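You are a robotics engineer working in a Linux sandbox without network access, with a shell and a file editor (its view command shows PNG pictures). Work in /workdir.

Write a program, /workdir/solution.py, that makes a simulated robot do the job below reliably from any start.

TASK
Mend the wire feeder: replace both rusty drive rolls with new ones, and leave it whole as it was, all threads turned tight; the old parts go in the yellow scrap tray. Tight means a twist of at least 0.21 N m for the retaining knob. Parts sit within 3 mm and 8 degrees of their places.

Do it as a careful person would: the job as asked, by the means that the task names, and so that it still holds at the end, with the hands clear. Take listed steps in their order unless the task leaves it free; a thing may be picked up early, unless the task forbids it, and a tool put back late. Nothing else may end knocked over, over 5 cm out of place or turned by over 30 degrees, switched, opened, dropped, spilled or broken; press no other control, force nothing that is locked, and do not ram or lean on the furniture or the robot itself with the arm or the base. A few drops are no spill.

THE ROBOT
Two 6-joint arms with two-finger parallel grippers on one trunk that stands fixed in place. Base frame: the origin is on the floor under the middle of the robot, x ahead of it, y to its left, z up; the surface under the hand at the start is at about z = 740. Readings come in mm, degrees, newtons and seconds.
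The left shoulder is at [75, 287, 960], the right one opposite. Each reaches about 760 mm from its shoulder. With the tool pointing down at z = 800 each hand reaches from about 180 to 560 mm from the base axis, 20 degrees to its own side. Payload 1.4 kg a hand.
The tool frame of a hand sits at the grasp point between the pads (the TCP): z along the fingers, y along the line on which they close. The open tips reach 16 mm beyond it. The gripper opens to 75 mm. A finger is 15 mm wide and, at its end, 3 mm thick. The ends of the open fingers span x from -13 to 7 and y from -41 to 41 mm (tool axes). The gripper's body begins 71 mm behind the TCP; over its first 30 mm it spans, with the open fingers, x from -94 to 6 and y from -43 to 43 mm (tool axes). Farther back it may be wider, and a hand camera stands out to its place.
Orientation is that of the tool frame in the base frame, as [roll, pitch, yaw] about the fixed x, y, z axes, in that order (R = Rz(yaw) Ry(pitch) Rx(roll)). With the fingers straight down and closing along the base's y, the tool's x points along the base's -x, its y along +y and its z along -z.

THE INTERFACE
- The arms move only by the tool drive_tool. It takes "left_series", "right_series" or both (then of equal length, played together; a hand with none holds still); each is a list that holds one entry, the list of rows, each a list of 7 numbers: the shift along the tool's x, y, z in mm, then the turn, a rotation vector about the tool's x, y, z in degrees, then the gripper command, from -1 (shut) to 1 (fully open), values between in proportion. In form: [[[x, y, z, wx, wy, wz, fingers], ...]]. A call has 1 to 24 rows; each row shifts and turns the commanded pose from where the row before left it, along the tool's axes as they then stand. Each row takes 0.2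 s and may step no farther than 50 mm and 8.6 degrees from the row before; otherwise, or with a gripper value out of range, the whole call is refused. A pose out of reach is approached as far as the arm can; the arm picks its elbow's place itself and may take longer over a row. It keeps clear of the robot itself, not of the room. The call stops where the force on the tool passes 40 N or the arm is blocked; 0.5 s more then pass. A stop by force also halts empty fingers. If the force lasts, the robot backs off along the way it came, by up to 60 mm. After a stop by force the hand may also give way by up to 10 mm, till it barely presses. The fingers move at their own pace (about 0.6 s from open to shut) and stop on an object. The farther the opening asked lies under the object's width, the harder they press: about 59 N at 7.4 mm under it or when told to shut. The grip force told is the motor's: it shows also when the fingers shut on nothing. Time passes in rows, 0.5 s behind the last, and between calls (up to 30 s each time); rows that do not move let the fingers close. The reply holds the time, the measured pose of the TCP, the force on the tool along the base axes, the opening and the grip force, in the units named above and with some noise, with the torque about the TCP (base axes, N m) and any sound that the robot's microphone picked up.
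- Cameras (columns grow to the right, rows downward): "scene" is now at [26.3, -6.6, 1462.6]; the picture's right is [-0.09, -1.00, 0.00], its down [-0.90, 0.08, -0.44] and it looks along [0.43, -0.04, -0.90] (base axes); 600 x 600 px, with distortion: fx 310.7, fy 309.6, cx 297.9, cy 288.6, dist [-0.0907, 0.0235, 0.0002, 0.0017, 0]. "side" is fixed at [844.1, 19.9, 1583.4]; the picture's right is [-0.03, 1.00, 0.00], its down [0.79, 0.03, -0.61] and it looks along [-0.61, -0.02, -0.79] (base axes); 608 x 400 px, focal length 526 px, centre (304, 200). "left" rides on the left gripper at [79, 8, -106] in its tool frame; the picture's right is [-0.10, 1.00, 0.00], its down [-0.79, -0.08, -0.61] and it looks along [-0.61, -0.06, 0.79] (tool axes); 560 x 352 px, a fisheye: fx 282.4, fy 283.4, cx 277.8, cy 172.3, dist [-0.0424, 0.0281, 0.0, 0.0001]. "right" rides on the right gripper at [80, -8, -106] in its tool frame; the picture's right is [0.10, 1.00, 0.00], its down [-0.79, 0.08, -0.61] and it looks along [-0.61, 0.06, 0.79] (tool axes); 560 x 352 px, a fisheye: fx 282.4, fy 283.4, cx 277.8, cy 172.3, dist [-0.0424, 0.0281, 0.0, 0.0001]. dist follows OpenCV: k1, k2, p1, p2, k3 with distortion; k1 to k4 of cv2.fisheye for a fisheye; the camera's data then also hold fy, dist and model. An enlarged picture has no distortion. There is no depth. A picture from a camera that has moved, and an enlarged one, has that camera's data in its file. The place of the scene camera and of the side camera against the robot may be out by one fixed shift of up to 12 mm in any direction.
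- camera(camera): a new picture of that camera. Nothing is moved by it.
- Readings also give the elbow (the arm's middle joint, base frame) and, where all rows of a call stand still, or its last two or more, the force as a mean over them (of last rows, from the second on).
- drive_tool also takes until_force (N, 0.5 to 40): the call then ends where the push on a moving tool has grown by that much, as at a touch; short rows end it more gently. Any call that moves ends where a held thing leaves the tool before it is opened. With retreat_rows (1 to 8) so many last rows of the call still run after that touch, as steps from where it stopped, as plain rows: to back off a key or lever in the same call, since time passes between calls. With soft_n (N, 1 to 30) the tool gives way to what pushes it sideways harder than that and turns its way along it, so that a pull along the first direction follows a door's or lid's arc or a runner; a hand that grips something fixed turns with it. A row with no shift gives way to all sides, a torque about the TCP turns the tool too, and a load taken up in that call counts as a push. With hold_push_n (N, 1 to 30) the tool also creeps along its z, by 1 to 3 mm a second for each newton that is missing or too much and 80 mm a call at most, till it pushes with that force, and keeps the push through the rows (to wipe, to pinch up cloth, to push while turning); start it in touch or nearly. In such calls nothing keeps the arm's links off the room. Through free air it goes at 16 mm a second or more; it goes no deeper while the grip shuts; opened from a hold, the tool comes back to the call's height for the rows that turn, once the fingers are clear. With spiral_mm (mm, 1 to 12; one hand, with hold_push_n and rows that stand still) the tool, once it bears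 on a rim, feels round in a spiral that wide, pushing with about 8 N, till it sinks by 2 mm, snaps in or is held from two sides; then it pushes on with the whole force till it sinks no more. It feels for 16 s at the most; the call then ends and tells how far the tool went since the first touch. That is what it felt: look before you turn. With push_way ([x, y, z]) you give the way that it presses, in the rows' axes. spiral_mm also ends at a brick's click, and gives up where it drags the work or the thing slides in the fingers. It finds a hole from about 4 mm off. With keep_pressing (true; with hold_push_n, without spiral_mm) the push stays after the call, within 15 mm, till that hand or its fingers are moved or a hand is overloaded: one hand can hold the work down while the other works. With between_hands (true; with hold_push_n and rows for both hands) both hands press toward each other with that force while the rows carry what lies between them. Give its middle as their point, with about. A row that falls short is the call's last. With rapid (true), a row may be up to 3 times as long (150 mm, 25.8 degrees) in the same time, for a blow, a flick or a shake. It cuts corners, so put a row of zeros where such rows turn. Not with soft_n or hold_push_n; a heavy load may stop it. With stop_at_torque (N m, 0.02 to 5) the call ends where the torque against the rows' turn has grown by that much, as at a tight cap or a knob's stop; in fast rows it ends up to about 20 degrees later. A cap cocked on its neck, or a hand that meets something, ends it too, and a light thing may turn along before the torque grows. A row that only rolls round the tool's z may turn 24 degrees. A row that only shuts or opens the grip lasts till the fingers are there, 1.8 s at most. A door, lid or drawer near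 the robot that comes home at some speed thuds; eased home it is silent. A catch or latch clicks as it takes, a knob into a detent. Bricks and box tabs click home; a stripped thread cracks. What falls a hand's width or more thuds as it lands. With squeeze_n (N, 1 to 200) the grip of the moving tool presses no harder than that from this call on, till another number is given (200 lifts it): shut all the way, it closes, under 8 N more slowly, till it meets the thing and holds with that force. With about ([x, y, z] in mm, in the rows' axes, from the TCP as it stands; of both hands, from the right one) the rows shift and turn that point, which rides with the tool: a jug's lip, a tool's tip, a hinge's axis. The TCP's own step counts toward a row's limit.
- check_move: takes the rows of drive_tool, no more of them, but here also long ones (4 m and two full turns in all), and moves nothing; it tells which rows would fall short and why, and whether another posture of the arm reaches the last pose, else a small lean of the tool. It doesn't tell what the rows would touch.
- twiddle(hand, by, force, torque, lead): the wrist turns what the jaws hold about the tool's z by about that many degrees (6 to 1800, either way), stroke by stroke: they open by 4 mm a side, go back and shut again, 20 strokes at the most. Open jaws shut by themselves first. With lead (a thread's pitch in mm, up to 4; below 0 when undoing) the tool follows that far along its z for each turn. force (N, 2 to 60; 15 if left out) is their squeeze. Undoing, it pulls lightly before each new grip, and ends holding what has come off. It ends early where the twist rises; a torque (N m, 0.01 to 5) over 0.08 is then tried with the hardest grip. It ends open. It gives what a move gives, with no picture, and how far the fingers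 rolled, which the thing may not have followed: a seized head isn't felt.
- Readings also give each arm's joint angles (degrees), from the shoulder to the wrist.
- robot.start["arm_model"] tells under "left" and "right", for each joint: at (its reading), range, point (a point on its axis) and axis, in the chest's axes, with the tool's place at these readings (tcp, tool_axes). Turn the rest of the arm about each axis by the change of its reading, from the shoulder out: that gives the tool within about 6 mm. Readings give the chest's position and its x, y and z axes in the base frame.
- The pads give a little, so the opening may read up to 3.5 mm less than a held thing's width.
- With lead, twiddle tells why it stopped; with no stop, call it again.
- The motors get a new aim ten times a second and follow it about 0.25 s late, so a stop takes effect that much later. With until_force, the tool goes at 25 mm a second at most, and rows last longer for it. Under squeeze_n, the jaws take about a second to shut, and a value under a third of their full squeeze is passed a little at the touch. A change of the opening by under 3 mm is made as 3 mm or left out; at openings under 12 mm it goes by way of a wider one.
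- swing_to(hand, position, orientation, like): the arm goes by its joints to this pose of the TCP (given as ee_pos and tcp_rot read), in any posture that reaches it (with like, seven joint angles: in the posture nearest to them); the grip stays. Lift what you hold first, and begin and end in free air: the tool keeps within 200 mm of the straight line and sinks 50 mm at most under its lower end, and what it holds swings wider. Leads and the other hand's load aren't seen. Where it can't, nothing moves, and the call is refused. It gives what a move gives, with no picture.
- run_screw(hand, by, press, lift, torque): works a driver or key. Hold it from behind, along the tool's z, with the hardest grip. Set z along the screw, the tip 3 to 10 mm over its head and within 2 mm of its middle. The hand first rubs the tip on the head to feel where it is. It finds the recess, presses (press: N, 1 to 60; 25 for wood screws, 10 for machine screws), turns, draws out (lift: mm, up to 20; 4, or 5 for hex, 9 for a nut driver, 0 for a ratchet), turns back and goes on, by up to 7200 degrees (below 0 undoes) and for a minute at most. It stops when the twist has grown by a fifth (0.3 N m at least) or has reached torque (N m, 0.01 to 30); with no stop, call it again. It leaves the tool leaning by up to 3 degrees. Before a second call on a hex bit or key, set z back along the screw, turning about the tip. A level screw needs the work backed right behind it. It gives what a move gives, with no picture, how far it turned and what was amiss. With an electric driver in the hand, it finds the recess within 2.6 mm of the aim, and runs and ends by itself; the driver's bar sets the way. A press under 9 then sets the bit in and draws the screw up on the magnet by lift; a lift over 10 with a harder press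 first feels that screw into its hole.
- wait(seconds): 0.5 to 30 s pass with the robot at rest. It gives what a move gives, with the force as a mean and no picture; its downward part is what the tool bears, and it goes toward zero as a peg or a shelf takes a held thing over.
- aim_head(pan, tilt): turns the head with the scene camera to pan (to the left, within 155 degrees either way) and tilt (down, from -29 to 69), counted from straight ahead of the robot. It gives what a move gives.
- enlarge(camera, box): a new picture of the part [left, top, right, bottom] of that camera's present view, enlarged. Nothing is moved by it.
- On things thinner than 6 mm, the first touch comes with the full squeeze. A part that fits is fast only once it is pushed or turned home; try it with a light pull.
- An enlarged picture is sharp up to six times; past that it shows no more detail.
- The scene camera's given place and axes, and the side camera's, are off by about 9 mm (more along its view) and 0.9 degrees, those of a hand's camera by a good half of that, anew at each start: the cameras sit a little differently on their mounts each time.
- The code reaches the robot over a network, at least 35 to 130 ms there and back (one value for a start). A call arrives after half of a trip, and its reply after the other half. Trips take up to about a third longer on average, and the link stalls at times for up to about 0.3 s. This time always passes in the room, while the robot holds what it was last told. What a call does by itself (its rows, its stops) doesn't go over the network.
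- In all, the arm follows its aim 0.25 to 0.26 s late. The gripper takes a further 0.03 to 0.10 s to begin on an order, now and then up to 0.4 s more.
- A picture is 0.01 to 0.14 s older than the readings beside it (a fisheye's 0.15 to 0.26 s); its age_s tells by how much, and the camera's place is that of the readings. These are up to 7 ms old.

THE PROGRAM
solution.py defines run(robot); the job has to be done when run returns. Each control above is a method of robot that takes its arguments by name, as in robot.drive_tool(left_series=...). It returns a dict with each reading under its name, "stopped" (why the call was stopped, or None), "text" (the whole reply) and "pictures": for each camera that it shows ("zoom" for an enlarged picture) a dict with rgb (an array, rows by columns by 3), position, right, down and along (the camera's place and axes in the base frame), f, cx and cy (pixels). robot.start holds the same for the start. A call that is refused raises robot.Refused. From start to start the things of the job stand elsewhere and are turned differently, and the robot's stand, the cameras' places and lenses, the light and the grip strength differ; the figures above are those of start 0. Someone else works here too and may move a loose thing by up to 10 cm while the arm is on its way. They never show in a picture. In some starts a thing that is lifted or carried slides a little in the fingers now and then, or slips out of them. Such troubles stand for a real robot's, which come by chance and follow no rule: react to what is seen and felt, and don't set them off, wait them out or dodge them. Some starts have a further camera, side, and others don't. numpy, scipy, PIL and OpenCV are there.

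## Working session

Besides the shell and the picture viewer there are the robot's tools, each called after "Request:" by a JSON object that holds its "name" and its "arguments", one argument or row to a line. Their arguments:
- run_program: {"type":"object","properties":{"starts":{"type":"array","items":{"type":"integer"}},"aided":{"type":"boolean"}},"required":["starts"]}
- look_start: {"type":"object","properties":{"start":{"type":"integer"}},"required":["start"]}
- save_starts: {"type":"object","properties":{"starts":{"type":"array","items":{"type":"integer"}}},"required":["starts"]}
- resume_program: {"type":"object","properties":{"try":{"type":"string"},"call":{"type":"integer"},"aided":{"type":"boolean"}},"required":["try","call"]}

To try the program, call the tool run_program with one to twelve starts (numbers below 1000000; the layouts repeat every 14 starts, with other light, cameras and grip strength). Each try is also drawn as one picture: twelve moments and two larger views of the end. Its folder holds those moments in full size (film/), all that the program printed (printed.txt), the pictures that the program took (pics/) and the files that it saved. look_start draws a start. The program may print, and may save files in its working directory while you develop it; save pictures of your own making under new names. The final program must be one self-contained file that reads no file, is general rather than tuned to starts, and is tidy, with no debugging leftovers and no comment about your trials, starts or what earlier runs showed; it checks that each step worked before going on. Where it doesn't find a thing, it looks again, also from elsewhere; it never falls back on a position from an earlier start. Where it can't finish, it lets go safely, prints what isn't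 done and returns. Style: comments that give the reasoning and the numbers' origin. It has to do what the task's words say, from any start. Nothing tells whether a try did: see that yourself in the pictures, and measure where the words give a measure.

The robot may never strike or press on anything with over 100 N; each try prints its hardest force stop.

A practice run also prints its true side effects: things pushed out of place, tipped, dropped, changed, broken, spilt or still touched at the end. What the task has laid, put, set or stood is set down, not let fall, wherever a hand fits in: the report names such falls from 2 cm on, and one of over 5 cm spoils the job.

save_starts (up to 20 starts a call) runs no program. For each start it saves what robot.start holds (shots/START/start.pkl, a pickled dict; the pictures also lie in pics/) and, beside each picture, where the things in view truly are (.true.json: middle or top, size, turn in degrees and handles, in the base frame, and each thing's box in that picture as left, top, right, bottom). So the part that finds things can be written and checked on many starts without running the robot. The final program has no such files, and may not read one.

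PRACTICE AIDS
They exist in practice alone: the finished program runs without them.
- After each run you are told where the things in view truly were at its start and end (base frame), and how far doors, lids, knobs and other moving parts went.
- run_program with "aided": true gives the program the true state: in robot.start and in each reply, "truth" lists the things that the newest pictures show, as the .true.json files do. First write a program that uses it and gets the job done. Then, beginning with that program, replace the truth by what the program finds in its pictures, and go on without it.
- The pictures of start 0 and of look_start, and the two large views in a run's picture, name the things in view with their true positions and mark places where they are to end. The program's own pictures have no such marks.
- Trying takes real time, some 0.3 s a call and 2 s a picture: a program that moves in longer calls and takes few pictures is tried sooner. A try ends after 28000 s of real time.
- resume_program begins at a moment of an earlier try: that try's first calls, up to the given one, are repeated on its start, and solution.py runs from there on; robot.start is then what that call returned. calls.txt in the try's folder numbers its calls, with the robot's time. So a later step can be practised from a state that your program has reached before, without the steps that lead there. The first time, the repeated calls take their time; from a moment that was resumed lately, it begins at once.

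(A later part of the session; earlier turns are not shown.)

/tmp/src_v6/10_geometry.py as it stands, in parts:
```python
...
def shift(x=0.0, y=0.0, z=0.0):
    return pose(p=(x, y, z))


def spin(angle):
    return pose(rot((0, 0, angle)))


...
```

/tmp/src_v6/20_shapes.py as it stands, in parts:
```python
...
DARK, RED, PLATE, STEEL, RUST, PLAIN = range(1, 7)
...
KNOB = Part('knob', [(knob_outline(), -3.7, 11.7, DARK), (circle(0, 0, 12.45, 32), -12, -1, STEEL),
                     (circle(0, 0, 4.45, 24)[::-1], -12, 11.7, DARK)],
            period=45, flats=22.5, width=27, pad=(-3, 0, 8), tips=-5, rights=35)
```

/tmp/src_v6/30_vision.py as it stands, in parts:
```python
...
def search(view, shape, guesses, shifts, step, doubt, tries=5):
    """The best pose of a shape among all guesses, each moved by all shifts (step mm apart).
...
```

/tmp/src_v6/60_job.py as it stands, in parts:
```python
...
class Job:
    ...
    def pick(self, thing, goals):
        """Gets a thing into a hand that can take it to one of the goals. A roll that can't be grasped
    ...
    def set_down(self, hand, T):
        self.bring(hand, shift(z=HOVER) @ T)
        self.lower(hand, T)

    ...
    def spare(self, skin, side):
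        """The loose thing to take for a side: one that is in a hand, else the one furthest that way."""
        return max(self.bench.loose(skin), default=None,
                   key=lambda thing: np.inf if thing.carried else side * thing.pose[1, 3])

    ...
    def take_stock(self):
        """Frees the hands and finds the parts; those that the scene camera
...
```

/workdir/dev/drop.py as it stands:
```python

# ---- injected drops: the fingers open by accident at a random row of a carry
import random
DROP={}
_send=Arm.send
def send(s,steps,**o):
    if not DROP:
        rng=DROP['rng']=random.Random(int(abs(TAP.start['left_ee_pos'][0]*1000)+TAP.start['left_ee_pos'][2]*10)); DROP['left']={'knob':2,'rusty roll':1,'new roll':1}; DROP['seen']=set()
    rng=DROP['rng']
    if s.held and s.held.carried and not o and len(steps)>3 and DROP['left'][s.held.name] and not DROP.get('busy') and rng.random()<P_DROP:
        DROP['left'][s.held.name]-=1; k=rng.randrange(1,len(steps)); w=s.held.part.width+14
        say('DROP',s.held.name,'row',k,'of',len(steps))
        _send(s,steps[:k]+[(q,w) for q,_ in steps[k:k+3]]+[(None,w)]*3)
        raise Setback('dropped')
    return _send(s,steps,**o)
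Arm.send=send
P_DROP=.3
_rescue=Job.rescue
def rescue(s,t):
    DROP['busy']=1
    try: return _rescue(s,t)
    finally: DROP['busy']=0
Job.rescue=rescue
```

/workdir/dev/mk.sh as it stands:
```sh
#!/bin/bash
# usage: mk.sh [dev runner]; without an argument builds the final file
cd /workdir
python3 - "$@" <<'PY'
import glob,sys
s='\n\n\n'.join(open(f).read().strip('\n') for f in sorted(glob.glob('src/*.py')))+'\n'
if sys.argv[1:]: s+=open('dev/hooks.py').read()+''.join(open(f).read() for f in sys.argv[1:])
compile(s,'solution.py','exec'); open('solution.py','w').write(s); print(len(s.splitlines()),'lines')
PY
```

```bash
cd /workdir; grep -n -A32 SETBACK runs/041_start208/log.txt | cut -c1-200 | grep -v -e TRUTH -e identify | head -40; grep -A8 TOW runs/041_start133/log.txt | cut -c1-200
```

```text
164:!!!!! SETBACK Setback('the new roll is not where it was') ['fit_roll', 'pick', 'approach']
166-===== [155] taking stock
167-[156 300s] l travel [-246.3  550.7  218.7] yaw50 t0 miss[ 1.  1.  1.  0. -0. -0.] w51.2
168-[157 300s]  find_tray [ -20. -304.    0.] h-66.0 l0.0 against [ -18. -308.    0.] h-66.0 l0.0
173-[161 300s]  survey tray [ -20. -304.    0.] h-66.0 l0.0 rusty roll [ -11.7 -333.7   10. ] h-6.2 l0.0; knob [-33.   72.3  69.7] h-44.8 l0.0; new roll [-125.2  175.1    6. ] h12.0 l0.0; rusty roll [
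175-===== [161] fitting the left new roll
176-[161 300s]  __init__ new roll left m4 sweep90 from [-128.   176.9   17.8] yaw-33 t10 to [-128.   176.9   17.8] yaw-33 t10
177-[161 300s]  __init__ new roll left m4 sweep90 from [-128.   176.9   17.8] yaw-33 t10 to [-2.4 36.4 88.8] yaw-45 t10
178-[161 300s]  __init__ new roll left m4 sweep90 from [-128.   176.9   17.8] yaw-33 t10 to [-2.4 36.4 88.8] yaw-45 t10
179-[162 308s] l travel [-129.2  176.1   52.1] yaw-33 t10 miss[ 1.  1.  1.  0. -0. -0.] w51.2
180-[163 308s] l find roll near [-125.  175.    6.] -> [-125.5  176.1    5.4] h-47.7 l0.7 s87
181-[164 310s] l move miss[ 1.3 -0.6  0.9] [-129.8  178.4   36.3] yaw-33 t10 lag[-1.7  1.9 -3.1  0.3  0.3 -0.1] F[ 0.1 -0.4  0. ] Tz-0.02 w51.2
182-[164 310s] l settle True [ 1.3 -0.6  0.9 -0.3 -0.4 -0.1]
183-[165 311s] l move miss[ 1.4 -0.1  0.2] [-129.9  177.9   16.9] yaw-33 t10 lag[-2.2  1.8 -3.7  0.1  0.4 -0.1] F[-0.3 -0.4  0.8] Tz-0.01 w51.2
184-[166 312s] l settle True [-0.  -0.7 -0.4 -0.1 -0.1  0.1]
185-[167 314s] l grip [-128.1  178.5   17.5] yaw-33 t10 lag[ 2.3 -1.5  2.3 -0.5 -0.6 -0. ] F[0.5 0.  0.4] Tz0.01 w39.0 held [-125.2  176.     5.3] h-47.7 l0.8
186-[168 316s] l move miss[ 2.  -1.2  1.3] [-130.5  179.1   50.8] yaw-33 t10 lag[ 4.9 -3.3  5.7 -0.6 -1.1  0.2] F[ 0.5  0.3 -1.9] Tz0.05 w39.0 held [-127.6  176.6   38.7] h-47.7 l0.5
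187-[169 320s] l travel [ -4.9  38.3 118.2] yaw-45 t9 miss[ 3. -1.  5. -0. -1.  0.] w39.0
188-[170 320s] l fix True [ 0.5  0.4  0.2 -0.   0.8 -0.1] f91
189-[171 320s] l measure True load [-1.3  0.  12. ] carried [ -2.3  36.4 106.7] h-60.2 l1.3 s88
190-[172 322s] l move miss[ 1.6 -1.1  3. ] [ -4.   37.5 100. ] yaw-45 t9 lag[-0.4 -0.8 -1.8  0.1 -0.1 -0. ] F[ 1.  -0.7 -0.9] Tz0.02 w39.0 held [-1.7 35.2 88.3] h-59.8 l0.6
191-[173 322s] l fix True [-0.1  0.  -0.2 -0.1  0.   0. ] f98
192-[179 327s] l settle True [ 0.   0.3  0.6 -0.   0.1  0.1] (6 calls)
193-LINED drive roll [445.0, 34.0, 830.0] y30.0 t0; drive roll [492.0, 155.0, 746.0] y-58.0 t0
194-[180 329s] l move miss[ 0.4 -0.3  1.7] [-2.7 36.7 90.7] yaw-45 t10 lag[-1.5  1.3 -4.9  0.3  0.6  0.1] F[ 0.5  0.  -0.5] Tz-0.03 w39.0 held [-0.4 34.4 79. ] h-59.9 l0.2
195-[181 330s] l move miss[ 0.3 -0.3 -5.1] [-2.7 36.6 87.8] yaw-45 t10 lag[ -1.8   1.2 -11.7   0.2   0.6  -0.1] F[ 0.5 -0.3  5.1] Tz-0.02 w39.0 held [-0.3 34.3 76.1] h-60.0 l0.2
196-[182 331s] l move miss[ 0.3 -0.3 -5.2] [-2.7 36.6 87.9] yaw-45 t10 lag[ -1.7   1.1 -11.4   0.2   0.6   0. ] F[ 0.9 -0.4  4.8] Tz-0.01 w39.0 held [-0.3 34.3 76.2] h-60.0 l0.2
```

```bash
cd /workdir && grep ===== runs/041_start208/log.txt | tail -5; n=$(grep '===== .* fitting the left knob' runs/041_start208/log.txt | sed 's/.*\[\(.*\)\].*/\1/'); cat > dev/x1.py <<EOF

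def awkward(job):
    for side,T in ((1,shift(-3,78,70)@spin(1)),(-1,shift(40,-12,70))):
        k=job.spare(DARK,side); KNOB.period=45
        plan=job.pick(k,[T]); job.set_down(plan.hand,plan.goal)
    job.take_stock()
RESUME=('041_start208',$n,awkward)
EOF
echo $n; dev/mk.sh dev/hooks2.py dev/main.py dev/x1.py
```

```text
===== [187] fitting the right new roll
===== [217] fitting the left knob
===== [302] fitting the right knob
===== [384] emptying the hands
===== [384] checking the work
217
2113 lines
```

Request:
{"name": "resume_program", "arguments": {
  "try": "041_start208",
  "call": 217,
  "aided": true
}}

```text
start 208: the program ran to its end; ended at 742 s after 239 calls; force stops 0; side effects: none; picture: runs/042_start208/film.png
truly, at the start (base frame, mm): drive roll middle [363.0, 211.0, 746.0], turned 42.0 degrees; drive roll middle [492.0, 155.0, 746.0], turned -58.0 degrees; retaining knob middle [445.0, 34.0, 835.0], turned -90.0 degrees; retaining knob middle [445.0, -34.0, 835.0], turned -90.0 degrees; rusty drive roll middle [445.0, 34.0, 817.0], turned -90.0 degrees; rusty drive roll middle [445.0, -34.0, 817.0], turned -90.0 degrees; feeder scrap top [424.0, -306.0, 744.0], turned -65.0 degrees; yellow scrap tray middle [424.0, -306.0, 755.0], turned -65.0 degrees
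truly, at the end (base frame, mm): drive roll middle [445.0, 34.0, 817.0], turned 30.0 degrees; drive roll middle [445.0, -34.0, 817.0], turned -150.0 degrees; retaining knob middle [445.0, 34.0, 835.0], turned -20.0 degrees; retaining knob middle [445.0, -34.0, 835.0], turned -4.0 degrees; rusty drive roll middle [433.0, -333.0, 750.0], turned -96.0 degrees; rusty drive roll middle [409.0, -278.0, 750.0], turned -96.0 degrees; feeder scrap top [424.0, -306.0, 744.0], turned -65.0 degrees; yellow scrap tray middle [424.0, -306.0, 755.0], turned -65.0 degrees
Both rolls are replaced, and the knobs are tightened with 0.61 and 0.46 N m.
```

```bash
cd /workdir; grep -v -e ' play ' -e settle runs/042_start208/log.txt | cut -c1-215 | head -75
```

```text
===== [217] finding the feeder
[217 0s]  __init__ knob left m2 sweep45 from [-37.   74.   91.5] yaw-22 t10 to [-4.6 74.  91.8] yaw68 t10
[217 0s]  __init__ knob left m2 sweep45 from [-37.   74.   91.5] yaw-22 t10 to [-4.6 74.  91.8] yaw68 t10
[218 377s] l travel [-39.3  76.  123.2] yaw-22 t9 miss[ 2. -2.  3. -0. -0.  0.] w39.0
[219 377s] l fix True [-0.9 -2.1 -0.   0.  -1.  -0.1] f97
[220 377s] l find knob near [-33.  72.  70.] -> [-32.6  71.6  69.7] h-44.9 l0.6 s82
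[221 378s] l move miss[ 0.9 -0.6  0.5] [-37.7  73.8 110.9] yaw-22 t11 lag[-0.7  1.5 -5.4  0.2  0.8 -0. ] F[-0.7 -0.8  0. ] Tz-0.02 w39.0
[222 380s] l move miss[ 0.8  0.2 -0.1] [-37.6  73.   91.6] yaw-22 t11 lag[-1.5  1.7 -6.1  0.2  0.8 -0. ] F[ 0.4  0.  -0.3] Tz-0.01 w39.0
[223 381s] l grip [-38.2  72.7  90.8] yaw-22 t10 lag[-0.9  2.  -5.3  0.3  0.6 -0. ] F[0.3 0.1 1.9] Tz0.02 w26.3 held [-33.3  71.2  68.9] h-44.9 l0.5
[224 383s] l move miss[ 1.5 -0.7  2.7] [-38.3  73.9 123.7] yaw-22 t10 lag[ 3.7 -1.   8.9 -0.6 -1.1 -0.1] F[ 0.1  0.9 -1.6] Tz0.01 w26.3 held [-33.5  72.5 101.8] h-44.9 l0.3
[225 388s] l travel [ -4.7  73.8 124.5] yaw69 t10 miss[ 0. -1.  2. -0. -0. -0.] w26.3
[226 388s] l fix True [ 2.5 -0.3  1.  -0.2  1.1  0. ] f89
[227 388s] l measure True load [-1.   0.  21.9] carried [ -1.1  77.8 104.1] h46.3 l1.7 s80
[228 389s] l move miss[ 1.4 -1.   3.8] [-6.2 74.7 95.5] yaw68 t10 lag[ 1.2 -1.9  7.2 -0.4 -1.1 -0.2] F[ 1.3 -0.7 -1. ] Tz-0.02 w26.3 held [-4.5 79.2 74.2] h46.2 l0.6
[229 391s] l move miss[ 0.9 -1.3 -4.7] [-5.7 75.  91.1] yaw68 t10 lag[ -1.7  -0.1 -10.8   0.1   0.5  -0.2] F[ 0.1 -1.   4.4] Tz-0.01 w26.3 held [-4.  79.4 69.7] h46.0 l0.4
[231 393s] l grip [-5.7 75.3 91.9] yaw68 t10 lag[ 0.  -0.2 -0.8 -0.1  0.1  0.1] F[0.2 0.2 0.4] Tz0.02 w39.3 held [-4.  79.7 70.6] h46.0 l0.4
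[232 395s] l move miss[ 0.2 -0.2  1.9] [ -5.9  75.2 124.2] yaw68 t10 lag[ 1.8 -1.3  8.3 -0.7 -1.1 -0. ] F[-0.4  1.1 -0.9] Tz0.01 w39.3
[232 395s]  __init__ knob left m2 sweep45 from [-35.  -68.   91.7] yaw-68 t15 to [ 35.4 -10.1  92. ] yaw-22 t15
[232 395s]  __init__ knob left m2 sweep45 from [-35.  -68.   91.7] yaw-68 t15 to [ 35.4 -10.1  92. ] yaw-22 t15
[234 403s] l travel [-36.3 -67.  120.2] yaw-68 t14 miss[ 1. -1.  7. -1. -1.  0.] w39.3 (2 calls)
[235 403s] l fix True [-0.1  4.5 -2.6  0.3  0.2  0.1] f33 s83
[236 403s] l find knob near [-33. -73.  70.] -> [-36.  -74.9  69.9] h-91.3 l0.3 s86
[237 405s] l move miss[-0.8 -0.  -1.9] [-37.  -70.3 113.8] yaw-69 t15 lag[-3.6 -0.2 -9.2  0.7  0.7 -0.6] F[0.3 0.2 0.4] Tz0.03 w39.3
[238 406s] l move miss[-0.7 -0.7 -0.9] [-37.  -69.7  92.8] yaw-69 t15 lag[-2.6  0.7 -8.2  0.7  0.7 -0.2] F[ 0.  -0.7  1.3] Tz0.03 w39.3
[239 408s] l grip [-37.3 -69.4  91.5] yaw-69 t15 lag[-2.3  0.4 -6.8  0.6  0.5 -0.1] F[-0.8  0.2  2.4] Tz-0.01 w26.0 held [-36.4 -74.6  68.5] h-91.5 l0.4
[240 410s] l move miss[-0.2 -0.5  1.9] [-37.6 -69.9 125. ] yaw-69 t14 lag[ 0.3 -2.1  9.2 -0.8 -0.6 -0.1] F[ 0.9 -1.3  0.1] Tz-0.03 w26.0 held [-36.7 -75.  102.1] h-91.5 l0.6
[241 414s] l travel [ 34.   -8.  126.3] yaw-22 t15 miss[ 1. -1.  2. -0. -1. -0.] w26.0
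[242 414s] l fix True [-2.2 -3.8  0.2 -0.2  0.1 -0.3] f36 s88
[243 414s] l measure True load [ 0.6  0.  22.8] carried [ 36.5 -13.8 104.3] h-45.0 l0.7 s80
[244 415s] l move miss[ 2.9  0.6 -6.3] [ 32.1 -10.5 106.4] yaw-23 t15 lag[ 5.   2.4 -2.2 -0.2 -0.8  0.3] F[ 2.1 -1.9  2.7] Tz0.02 w26.0 held [ 36.9 -12.6  84.3] h-45.4 l0.3
[245 418s] l move miss[  3.    0.8 -17.3] [ 32.  -10.7 104.4] yaw-23 t15 lag[  2.4   3.5 -24.7   0.9   0.7   0.6] F[-1.1 -0.3  8.5] Tz0.01 w26.0 held [ 37.  -12.9  82.3] h-45.3 l0.3
[247 420s] l grip [ 31.2 -11.3 106.1] yaw-23 t15 lag[ 0.9  0.6 -1.7  0.1  0.   0.2] F[-0.7  1.1 -0.3] Tz0.03 w39.0 held [ 36.1 -13.6  84. ] h-45.4 l0.4
[248 421s] l move miss[-0.2  0.3  1. ] [ 32.2 -11.1 138.4] yaw-23 t15 lag[ 0.   1.1 -3.1  0.3  0.4  0.1] F[-2.4  1.7 -1.2] Tz0.03 w39.0
[250 428s] l travel [-245.7  551.5  219.6] yaw50 t0 miss[ 1.  0.  0.  0. -0. -0.] w39.0 (2 calls)
[251 428s]  find_tray [ -20. -304.    0.] h-66.0 l0.0 against [ -20. -304.    0.] h-66.0 l0.0
[252 428s]  identify scene spot [ -14. -336.   10.] True rusty roll [ -11.6 -333.8   10. ] h-6.1 l0.0 s69
[253 428s]  identify scene spot [ -38. -280.   10.] True rusty roll [ -35.8 -278.4   10. ] h-6.3 l0.0 s69
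[253 428s]  identify scene spot [  72. -352.   10.] True 
[253 428s]  survey tray [ -20. -304.    0.] h-66.0 l0.0 rusty roll [ -11.6 -333.8   10. ] h-6.1 l0.0; knob [-4.  79.4 70. ] h46.0 l0.0; new roll [ 0. 34. 77.] h-60.0 l0.0; rusty roll [ -35.8 -278.4   10. ] h-6.3 l0.
TRUTH drive roll [445.0, 34.0, 817.0] y30.0 t0; drive roll [445.0, -34.0, 817.0] y-150.0 t0; retaining knob [442.0, 81.0, 810.0] y-89.0 t0; retaining knob [486.0, -13.0, 810.0] y-135.0 t0; rusty drive roll [433.0, -
===== [253] fitting the left knob
[253 428s]  __init__ knob left m2 sweep45 from [-8.  81.  91.8] yaw-21 t10 to [-121.7    4.    33.5] yaw-68 t10
[253 428s]  __init__ knob left m4 sweep90 from [-121.7    4.    23.5] yaw-68 t10 to [ -4.   35.7 106.8] yaw-22 t10
[253 428s]  __init__ knob left m2 sweep45 from [-8.  81.  91.8] yaw-21 t10 to [-121.7    4.    33.5] yaw-68 t10
[253 428s]  __init__ knob left m2 sweep45 from [-8.  81.  91.8] yaw-21 t10 to [-121.7    4.    33.5] yaw-68 t10
[254 435s] l travel [ -8.5  80.4 128.5] yaw-21 t10 miss[ 0.  1. -2. -0.  0. -0.] w39.0
[255 435s] l fix True [ 2.1  0.7  2.1 -0.  -0.5  0.4] f35 s94
[256 435s] l find knob near [-4. 79. 70.] -> [-3.6 80.6 70. ] h-43.9 l0.2 s85
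[257 437s] l move miss[ 0.3 -0.5  0.1] [ -7.9  82.6 111.6] yaw-21 t10 lag[-1.7  0.7 -6.1  0.2  0.8 -0.3] F[0.6 1.6 0.9] Tz-0.03 w39.0
[258 438s] l move miss[ 0.4 -0.3 -0.8] [-8.  82.5 92.6] yaw-21 t10 lag[-2.   0.8 -7.1  0.4  0.9 -0.1] F[-0.8  0.2  0.8] Tz0.0 w39.0
[259 440s] l grip [-8.6 82.6 91. ] yaw-21 t10 lag[-1.4  0.7 -5.5  0.2  0.6 -0.1] F[-0.9  0.   1.6] Tz0.02 w26.3 held [-4.3 80.8 68.4] h-43.9 l0.5
[260 442s] l move miss[ 0.9 -0.7  3.6] [ -8.5  82.8 123.2] yaw-22 t9 lag[ 2.5 -1.7 10.  -0.8 -1.1 -0. ] F[ 0.6 -0.8 -0.3] Tz0.0 w26.3 held [ -4.4  81.2 100.5] h-44.0 l0.9
[261 446s] l travel [-122.8    5.5   68.5] yaw-68 t10 miss[ 1. -1.  1. -0. -0.  0.] w26.3
[262 446s] l measure True load [-1.7  0.  21.4] carried [-120.7    0.7   47.7] h-90.2 l0.5 s76
[263 448s] l move miss[ 0.  -0.4  0.6] [-122.1    5.4   39.8] yaw-67 t10 lag[-2.   2.5 -5.   0.2  0.5  0.1] F[-0.8 -0.1 -0.4] Tz-0.03 w26.3 held [-120.1    0.5   19.1] h-90.0 l0.3
[264 449s] l move miss[ 0.1 -0.5 -5.4] [-122.1    5.5   32.8] yaw-67 t10 lag[ -2.5   2.3 -10.9   0.3   0.3  -0. ] F[-0.5  0.5  5.7] Tz-0.01 w26.3 held [-120.2    0.6   12.1] h-90.0 l0.4
[266 452s] l grip [-122.2    5.1   33.7] yaw-68 t10 lag[ 0.1  0.4 -1.  -0.   0.1  0.1] F[ 0.1  0.1 -0.2] Tz0.0 w39.3 held [-120.2    0.2   13. ] h-90.1 l0.4
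[267 453s] l move miss[ 0.6 -1.2  1.9] [-122.7    6.7   66. ] yaw-68 t9 lag[ 2.7 -3.4  7.6 -0.8 -0.5  0.2] F[-0.6 -1.3 -0.2] Tz-0.01 w39.3
[267 453s]  __init__ knob left m4 sweep90 from [-121.8    4.6   23.5] yaw-68 t10 to [ -4.   35.7 106.8] yaw-22 t10
[268 456s] l travel [-122.9    3.9   58.5] yaw-68 t10 miss[ 1.  1. -0.  0. -0.  0.] w39.3
[269 456s] l find knob near [-120.    1.   12.] -> [-121.    -0.7   12.9] h-90.7 l0.4 s89
[270 458s] l move miss[ 1.  -0.   0.9] [-123.7    3.3   43.8] yaw-68 t10 lag[-1.2  2.5 -4.8  0.8  0.2 -0.5] F[ 0.2 -0.3  0.3] Tz-0.01 w39.3
[271 459s] l move miss[0.7 0.1 0. ] [-123.4    3.2   24.6] yaw-68 t10 lag[-1.2  3.4 -5.5  0.6  0.4 -0.3] F[ 0.6 -0.6  0.6] Tz0.02 w39.3
[272 461s] l grip [-123.6    3.4   24. ] yaw-68 t10 lag[-1.   3.2 -4.9  0.6  0.4 -0.1] F[ 0.3 -0.2  3.3] Tz-0.03 w26.5 held [-121.3   -0.5   12.3] h-90.9 l0.4
[273 463s] l move miss[ 0.8 -1.3  2.4] [-123.5    4.6   57.3] yaw-68 t9 lag[ 3.1 -3.4  8.3 -1.  -0.9  0. ] F[ 0.  -0.9 -0.9] Tz0.02 w26.5 held [-121.2    0.8   45.5] h-90.8 l0.7
[275 470s] l travel [ -1.7  29.8 138.7] yaw68 t10 miss[ 1. -0.  1. -0.  0.  0.] w26.5 (2 calls)
[276 470s] l fix True [-0.3 -1.9 -0.2 -0.   0.3 -0.2] f93
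[277 470s] l measure True load [-2.6 -0.  11.8] carried [ -0.3  32.2 127.4] h45.0 l0.3 s78
[278 471s] l move miss[1.5 0.  1.9] [ -3.3  29.7 116.7] yaw67 t10 lag[ 1.1  1.6 -0.2 -0.2  0.   0.1] F[ 0.7 -1.3  0. ] Tz0.0 w26.5 held [ -1.5  34.  105.6] h44.9 l0.4
[279 471s] l fix True [-0.5  0.5  0.1  0.1 -0.2 -0. ] f92
LINED retaining knob [446.0, 35.0, 847.0] y0.0 t1; retaining knob [486.0, -13.0, 810.0] y-135.0 t0
[282 475s] l move miss[-2.   1.4 -7.1] [  0.2  28.4 114.7] yaw67 t10 lag[ -4.1   2.4 -13.8   0.7   1.5  -0.2] F[0.4 0.6 4.5] Tz-0.03 w26.5 held [  2.1  32.6 103.6] h45.1 l0.8
[283 476s] l move miss[-3.4  2.4 -7.5] [  0.1  28.4 115.2] yaw67 t10 lag[ -4.6   3.2 -10.8   0.7   1.3  -0.2] F[ 1.  -0.9  5. ] Tz0.03 w26.5 held [  2.1  32.5 104. ] h45.1 l1.1
[284 477s] l move miss[-4.4  3.2 -7.5] [ -0.4  28.6 115.1] yaw67 t10 lag[-5.3  3.9 -9.3  0.7  1.3 -0.2] F[ 1.  -1.2  3.6] Tz-0.01 w26.5 held [  1.6  32.7 104. ] h45.1 l1.3
[285 478s] l move miss[-5.4  4.3 -7.5] [ -0.5  28.4 115.1] yaw67 t10 lag[-6.1  5.1 -9.2  0.9  1.5  0. ] F[ 1.  -1.6  4.9] Tz0.01 w26.5 held [  1.5  32.4 103.9] h44.9 l1.6
```

```bash
cd /workdir && cat > dev/t46.py <<'EOF'
import re,glob,sys
rows=[]
for d in sorted(sum([glob.glob(f'/workdir/runs/{p}_*') for p in sys.argv[1:]],[])):
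    try: L=open(d+'/log.txt').read().split('=====')
    except OSError: continue
    for s in L:
        h=s.split('\n')[0]
        if 'fitting' in h and 'knob' in h and 'SETBACK' not in s:
            K=lambda l:[(eval(m[0]),float(m[1]),int(m[2])) for m in re.findall(r'retaining knob (\[[^\]]*\]) y([-\d.]+) t(\d+)',l)]
            lined=[k for l in s.split('\n') if l.startswith('LINED') for k in K(l) if k[0][2]>842]
            end=[k for l in s.split('\n') if l.startswith('TRUTH') for k in K(l)]
            if not lined: continue
            e=[k for k in end if abs(k[0][1]-lined[-1][0][1])<5 and abs(k[0][0]-lined[-1][0][0])<5]
            if not e: continue
            P=[(int(m[1]),float(m[2])) for m in (re.search(r'play.* yaw(-?\d+) .* w([\d.]+)',l) for l in s.split('\n')) if m]
            tot=0; 
            for (a,wa),(b,wb) in zip(P,P[1:]):
                if wb<30 and (a-b)%360<200: tot+=(a-b)%360
            sw=re.findall(r'sweep(\d+)',s)[-1]
            rows.append((lined[-1][1],e[0][1],len(lined),sw,tot,e[0][0][2],e[0][2],d[-12:]))
for r in sorted(rows): print(*r)
EOF
python3 dev/t46.py 029 030 033 036 037 038 039 041 042
```

```text
-91.0 -106.0 1 90 1991 835.0 0 030_start115
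-91.0 -95.0 1 90 1986 835.0 0 033_start127
-90.0 -146.0 1 90 2039 835.0 0 029_start111
-90.0 -125.0 1 90 2015 835.0 0 033_start134
-90.0 -117.0 1 90 2009 835.0 0 030_start112
-90.0 -113.0 1 45 2083 835.0 0 033_start128
-90.0 -109.0 1 90 1993 835.0 0 029_start105
-90.0 -108.0 1 45 2078 835.0 0 033_start128
-90.0 -107.0 1 45 2082 835.0 0 030_start114
-90.0 -107.0 1 90 1997 835.0 0 029_start101
-90.0 -107.0 1 90 1997 835.0 0 030_start116
-90.0 -100.0 1 90 1990 835.0 0 029_start111
-90.0 -98.0 1 90 1984 835.0 0 029_start103
-90.0 -95.0 1 45 2065 835.0 0 030_start114
-90.0 -95.0 1 90 1981 835.0 0 033_start134
-90.0 -95.0 1 90 1982 835.0 0 029_start106
-90.0 -95.0 1 90 1982 835.0 0 033_start126
-90.0 -95.0 1 90 1982 835.0 0 033_start126
-90.0 -95.0 1 90 1983 835.0 0 029_start104
-90.0 -95.0 1 90 1983 835.0 0 029_start109
-90.0 -95.0 1 90 1985 835.0 0 030_start113
-90.0 -94.0 1 90 1980 835.0 0 038_start118
-90.0 -94.0 1 90 1981 835.0 0 029_start108
-90.0 -94.0 1 90 1981 835.0 0 033_start133
-90.0 -94.0 1 90 1982 835.0 0 029_start107
-90.0 -94.0 1 90 1982 835.0 0 030_start117
-90.0 -94.0 1 90 1984 835.0 0 029_start106
-90.0 -94.0 1 90 1986 835.0 0 036_start133
-90.0 -94.0 1 90 1989 835.0 0 041_start133
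-90.0 -94.0 2 45 2069 835.0 0 029_start100
-90.0 -93.0 1 90 1980 835.0 0 029_start109
-90.0 -93.0 1 90 1983 835.0 0 030_start115
-90.0 -93.0 1 90 1983 835.0 0 041_start208
-90.0 -93.0 1 90 1985 835.0 0 029_start104
-90.0 -93.0 1 90 1988 835.0 0 029_start107
-90.0 -93.0 1 90 1989 835.0 0 037_start122
-90.0 -93.0 1 90 1991 835.0 0 029_start108
-90.0 -92.0 1 90 1978 835.0 0 030_start112
-90.0 -92.0 1 90 1980 835.0 0 037_start122
-90.0 -92.0 1 90 1981 835.0 0 029_start110
-90.0 -92.0 1 90 1981 835.0 0 030_start113
-90.0 -92.0 1 90 1987 835.0 0 033_start135
-90.0 -91.0 1 90 1981 835.0 0 029_start102
-90.0 -91.0 1 90 1982 835.0 0 041_start208
-90.0 -90.0 1 45 2063 835.0 0 029_start100
-90.0 -90.0 1 90 1980 835.0 0 033_start127
-90.0 -87.0 1 90 1978 835.0 0 029_start105
-90.0 111.0 1 90 2138 835.0 0 033_start135
-89.0 -108.0 1 90 1993 835.0 0 029_start101
-89.0 -93.0 1 90 1980 835.0 0 036_start133
-89.0 -93.0 1 90 1981 835.0 0 030_start117
-89.0 -89.0 1 90 1978 835.0 0 041_start133
-45.0 -46.0 1 90 1986 835.0 0 029_start102
0.0 -20.0 1 90 1998 835.0 0 042_start208
0.0 -4.0 1 90 1983 835.0 0 042_start208
90.0 87.0 1 90 1984 835.0 0 039_start124
90.0 90.0 1 90 1982 835.0 0 038_start118
```

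```bash
cd /workdir && sed -i "s/DROP\['left'\]={'knob':2/DROP['left']={'knob':1/" dev/drop.py && dev/mk.sh dev/hooks2.py dev/drop.py dev/main.py
```

```text
2129 lines
```

Request:
{"name": "run_program", "arguments": {
  "starts": [140,142,144,147,149,151],
  "aided": true
}}

```text
start 140: the program ran to its end; ended at 3759 s after 1566 calls; force stops 0; side effects: none; picture: runs/043_start140/film.png
truly, at the start (base frame, mm): drive roll middle [317.0, 221.0, 746.0], turned 124.0 degrees; drive roll middle [286.0, -4.0, 746.0], turned -72.0 degrees; retaining knob middle [395.0, 34.0, 835.0], turned -90.0 degrees; retaining knob middle [395.0, -34.0, 835.0], turned -90.0 degrees; rusty drive roll middle [395.0, 34.0, 817.0], turned -90.0 degrees; rusty drive roll middle [395.0, -34.0, 817.0], turned -90.0 degrees; feeder scrap top [374.0, -261.0, 744.0], turned -51.0 degrees; yellow scrap tray middle [374.0, -261.0, 755.0], turned -51.0 degrees
truly, at the end (base frame, mm): drive roll middle [396.0, 35.0, 823.0], turned 91.0 degrees; drive roll middle [395.0, -34.0, 817.0], turned -150.0 degrees; retaining knob middle [240.0, 118.0, 752.0], turned -156.0 degrees; retaining knob middle [395.0, -34.0, 835.0], turned -112.0 degrees; rusty drive roll middle [195.0, 88.0, 760.0], turned 94.0 degrees; rusty drive roll middle [389.0, -287.0, 750.0], turned -141.0 degrees; feeder scrap top [374.0, -262.0, 744.0], turned -51.0 degrees; yellow scrap tray middle [374.0, -262.0, 755.0], turned -51.0 degrees; wire feeder leaflet middle [640.0, 100.0, 873.0], turned -90.0 degrees
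Setback in taking the left knob off: dropped.
Setback in scrapping the left rusty roll: dropped.
   [240] STOP stopped in row 9 (left hand): the held thing left the tool; the commanded pose is now the measured one
Setback in picking up a fallen rusty roll: the left hand did not get through (stopped in row 9 (left hand): the held thing left the tool; the commanded pose is now the measured one).
Setback in fitting the left new roll: dropped.
Setback in picking up a fallen new roll: the new roll is not where it was.
Setback in picking up a fallen new roll: the new roll is not where it was.
Setback in picking up a fallen new roll: the new roll is not where it was.
Setback in picking up a fallen new roll: the new roll is not where it was.
Setback in picking up a fallen new roll: the new roll is not where it was.
Setback in picking up a fallen new roll: the new roll is not where it was.
Not done: finding a rusty roll; picking up a fallen new roll; fitting the left new roll; fitting the left knob.

start 142: the program ran to its end; ended at 767 s after 511 calls; force stops 0; side effects: none; picture: runs/043_start142/film.png
truly, at the start (base frame, mm): drive roll middle [524.0, 145.0, 746.0], turned -157.0 degrees; drive roll middle [393.0, 276.0, 746.0], turned 56.0 degrees; retaining knob middle [495.0, 34.0, 835.0], turned -90.0 degrees; retaining knob middle [495.0, -34.0, 835.0], turned -90.0 degrees; rusty drive roll middle [495.0, 34.0, 817.0], turned -90.0 degrees; rusty drive roll middle [495.0, -34.0, 817.0], turned -90.0 degrees; feeder scrap top [446.0, -227.0, 744.0], turned -101.0 degrees; yellow scrap tray middle [446.0, -227.0, 755.0], turned -101.0 degrees
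truly, at the end (base frame, mm): drive roll middle [495.0, -34.0, 817.0], turned -147.0 degrees; drive roll middle [495.0, 34.0, 817.0], turned 30.0 degrees; retaining knob middle [495.0, 34.0, 835.0], turned -94.0 degrees; retaining knob middle [495.0, -34.0, 835.0], turned -94.0 degrees; rusty drive roll middle [454.0, -202.0, 750.0], turned -73.0 degrees; rusty drive roll middle [444.0, -258.0, 750.0], turned -132.0 degrees; feeder scrap top [446.0, -227.0, 744.0], turned -101.0 degrees
Setback in taking the left knob off: dropped.
Setback in scrapping the left rusty roll: dropped.
Setback in fitting the right new roll: dropped.
Both rolls are replaced, and the knobs are tightened with 0.58 and 0.53 N m.

start 144: the program ran to its end; ended at 2259 s after 786 calls; force stops 0; side effects: feeder knob0 on the floor; picture: runs/043_start144/film.png
truly, at the start (base frame, mm): drive roll middle [525.0, 265.0, 746.0], turned 154.0 degrees; drive roll middle [550.0, 382.0, 746.0], turned -79.0 degrees; retaining knob middle [495.0, 134.0, 835.0], turned -90.0 degrees; retaining knob middle [495.0, 66.0, 835.0], turned -90.0 degrees; rusty drive roll middle [495.0, 134.0, 817.0], turned -90.0 degrees; rusty drive roll middle [495.0, 66.0, 817.0], turned -90.0 degrees; feeder scrap top [476.0, -163.0, 744.0], turned -102.0 degrees; yellow scrap tray middle [476.0, -163.0, 755.0], turned -102.0 degrees
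truly, at the end (base frame, mm): drive roll middle [495.0, 66.0, 817.0], turned -90.0 degrees; drive roll middle [495.0, 134.0, 817.0], turned -90.0 degrees; retaining knob middle [656.0, 411.0, 14.0], turned -44.0 degrees; retaining knob middle [495.0, 134.0, 835.0], turned -93.0 degrees; rusty drive roll middle [468.0, -125.0, 750.0], turned -131.0 degrees; rusty drive roll middle [472.0, -188.0, 750.0], turned -131.0 degrees; feeder scrap top [477.0, -162.0, 744.0], turned -102.0 degrees; yellow scrap tray middle [477.0, -162.0, 755.0], turned -102.0 degrees; wire feeder leaflet middle [806.0, -7.0, 873.0], turned -96.0 degrees
   [64] SOUND thud
Setback in taking the left knob off: dropped.
   [65] SOUND thud, thud, thud, thud
Setback in scrapping the left rusty roll: dropped.
Setback in fitting the right new roll: dropped.
Not done: finding a knob; fitting the right knob.

start 147: the program ran to its end; ended at 626 s after 400 calls; force stops 0; side effects: none; picture: runs/043_start147/film.png
truly, at the start (base frame, mm): drive roll middle [239.0, 115.0, 746.0], turned 164.0 degrees; drive roll middle [244.0, 234.0, 746.0], turned 37.0 degrees; retaining knob middle [345.0, -16.0, 835.0], turned -90.0 degrees; retaining knob middle [345.0, -84.0, 835.0], turned -90.0 degrees; rusty drive roll middle [345.0, -16.0, 817.0], turned -90.0 degrees; rusty drive roll middle [345.0, -84.0, 817.0], turned -90.0 degrees; feeder scrap top [292.0, -318.0, 744.0], turned -62.0 degrees; yellow scrap tray middle [292.0, -318.0, 755.0], turned -62.0 degrees; wire feeder leaflet middle [593.0, 13.0, 873.0], turned -77.0 degrees
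truly, at the end (base frame, mm): drive roll middle [345.0, -84.0, 817.0], turned 150.0 degrees; drive roll middle [345.0, -16.0, 817.0], turned 89.0 degrees; retaining knob middle [345.0, -16.0, 835.0], turned -96.0 degrees; retaining knob middle [345.0, -84.0, 835.0], turned -91.0 degrees; rusty drive roll middle [311.0, -347.0, 750.0], turned -93.0 degrees; rusty drive roll middle [276.0, -295.0, 750.0], turned -152.0 degrees; feeder scrap top [292.0, -318.0, 744.0], turned -62.0 degrees; yellow scrap tray middle [292.0, -318.0, 755.0], turned -62.0 degrees
Setback in taking the left knob off: dropped.
Setback in scrapping the right rusty roll: dropped.
Setback in fitting the left new roll: dropped.
Both rolls are replaced, and the knobs are tightened with 0.70 and 0.39 N m.

start 149: the program ran to its end; ended at 1946 s after 655 calls; force stops 0; side effects: none; picture: runs/043_start149/film.png
truly, at the start (base frame, mm): drive roll middle [387.0, 270.0, 746.0], turned 171.0 degrees; drive roll middle [251.0, 384.0, 746.0], turned 38.0 degrees; retaining knob middle [345.0, 134.0, 835.0], turned -90.0 degrees; retaining knob middle [345.0, 66.0, 835.0], turned -90.0 degrees; rusty drive roll middle [345.0, 134.0, 817.0], turned -90.0 degrees; rusty drive roll middle [345.0, 66.0, 817.0], turned -90.0 degrees; feeder scrap top [246.0, -158.0, 744.0], turned -83.0 degrees; yellow scrap tray middle [246.0, -158.0, 755.0], turned -83.0 degrees; wire feeder leaflet middle [582.0, 7.0, 873.0], turned -105.0 degrees
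truly, at the end (base frame, mm): drive roll middle [345.0, 66.0, 817.0], turned 30.0 degrees; drive roll middle [345.0, 134.0, 817.0], turned -90.0 degrees; retaining knob middle [345.0, 134.0, 835.0], turned -136.0 degrees; retaining knob middle [255.0, 65.0, 754.0], turned -141.0 degrees; rusty drive roll middle [265.0, -134.0, 750.0], turned 109.0 degrees; rusty drive roll middle [253.0, -190.0, 750.0], turned -54.0 degrees; feeder scrap top [246.0, -158.0, 744.0], turned -83.0 degrees; yellow scrap tray middle [246.0, -158.0, 755.0], turned -83.0 degrees; wire feeder leaflet middle [582.0, 7.0, 873.0], turned -105.0 degrees
Setback in taking the right knob off: dropped.
Setback in scrapping the left rusty roll: dropped.
Not done: picking up a fallen knob; fitting the right knob.

start 151: the program ran to its end; ended at 713 s after 460 calls; force stops 0; side effects: none; picture: runs/043_start151/film.png
truly, at the start (base frame, mm): drive roll middle [427.0, 115.0, 746.0], turned -130.0 degrees; drive roll middle [337.0, 167.0, 746.0], turned 124.0 degrees; retaining knob middle [445.0, -66.0, 835.0], turned -90.0 degrees; retaining knob middle [445.0, -134.0, 835.0], turned -90.0 degrees; rusty drive roll middle [445.0, -66.0, 817.0], turned -90.0 degrees; rusty drive roll middle [445.0, -134.0, 817.0], turned -90.0 degrees; feeder scrap top [426.0, -428.0, 744.0], turned -106.0 degrees; yellow scrap tray middle [426.0, -428.0, 755.0], turned -106.0 degrees
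truly, at the end (base frame, mm): drive roll middle [445.0, -134.0, 817.0], turned -150.0 degrees; drive roll middle [445.0, -66.0, 817.0], turned 90.0 degrees; retaining knob middle [445.0, -66.0, 835.0], turned -91.0 degrees; retaining knob middle [445.0, -134.0, 835.0], turned -130.0 degrees; rusty drive roll middle [439.0, -399.0, 750.0], turned -77.0 degrees; rusty drive roll middle [421.0, -457.0, 750.0], turned -138.0 degrees; feeder scrap top [426.0, -428.0, 744.0], turned -106.0 degrees; yellow scrap tray middle [426.0, -428.0, 755.0], turned -106.0 degrees
Setback in taking the left knob off: dropped.
Setback in scrapping the left rusty roll: dropped.
Setback in fitting the left new roll: dropped.
Both rolls are replaced, and the knobs are tightened with 0.39 and 0.50 N m.
```

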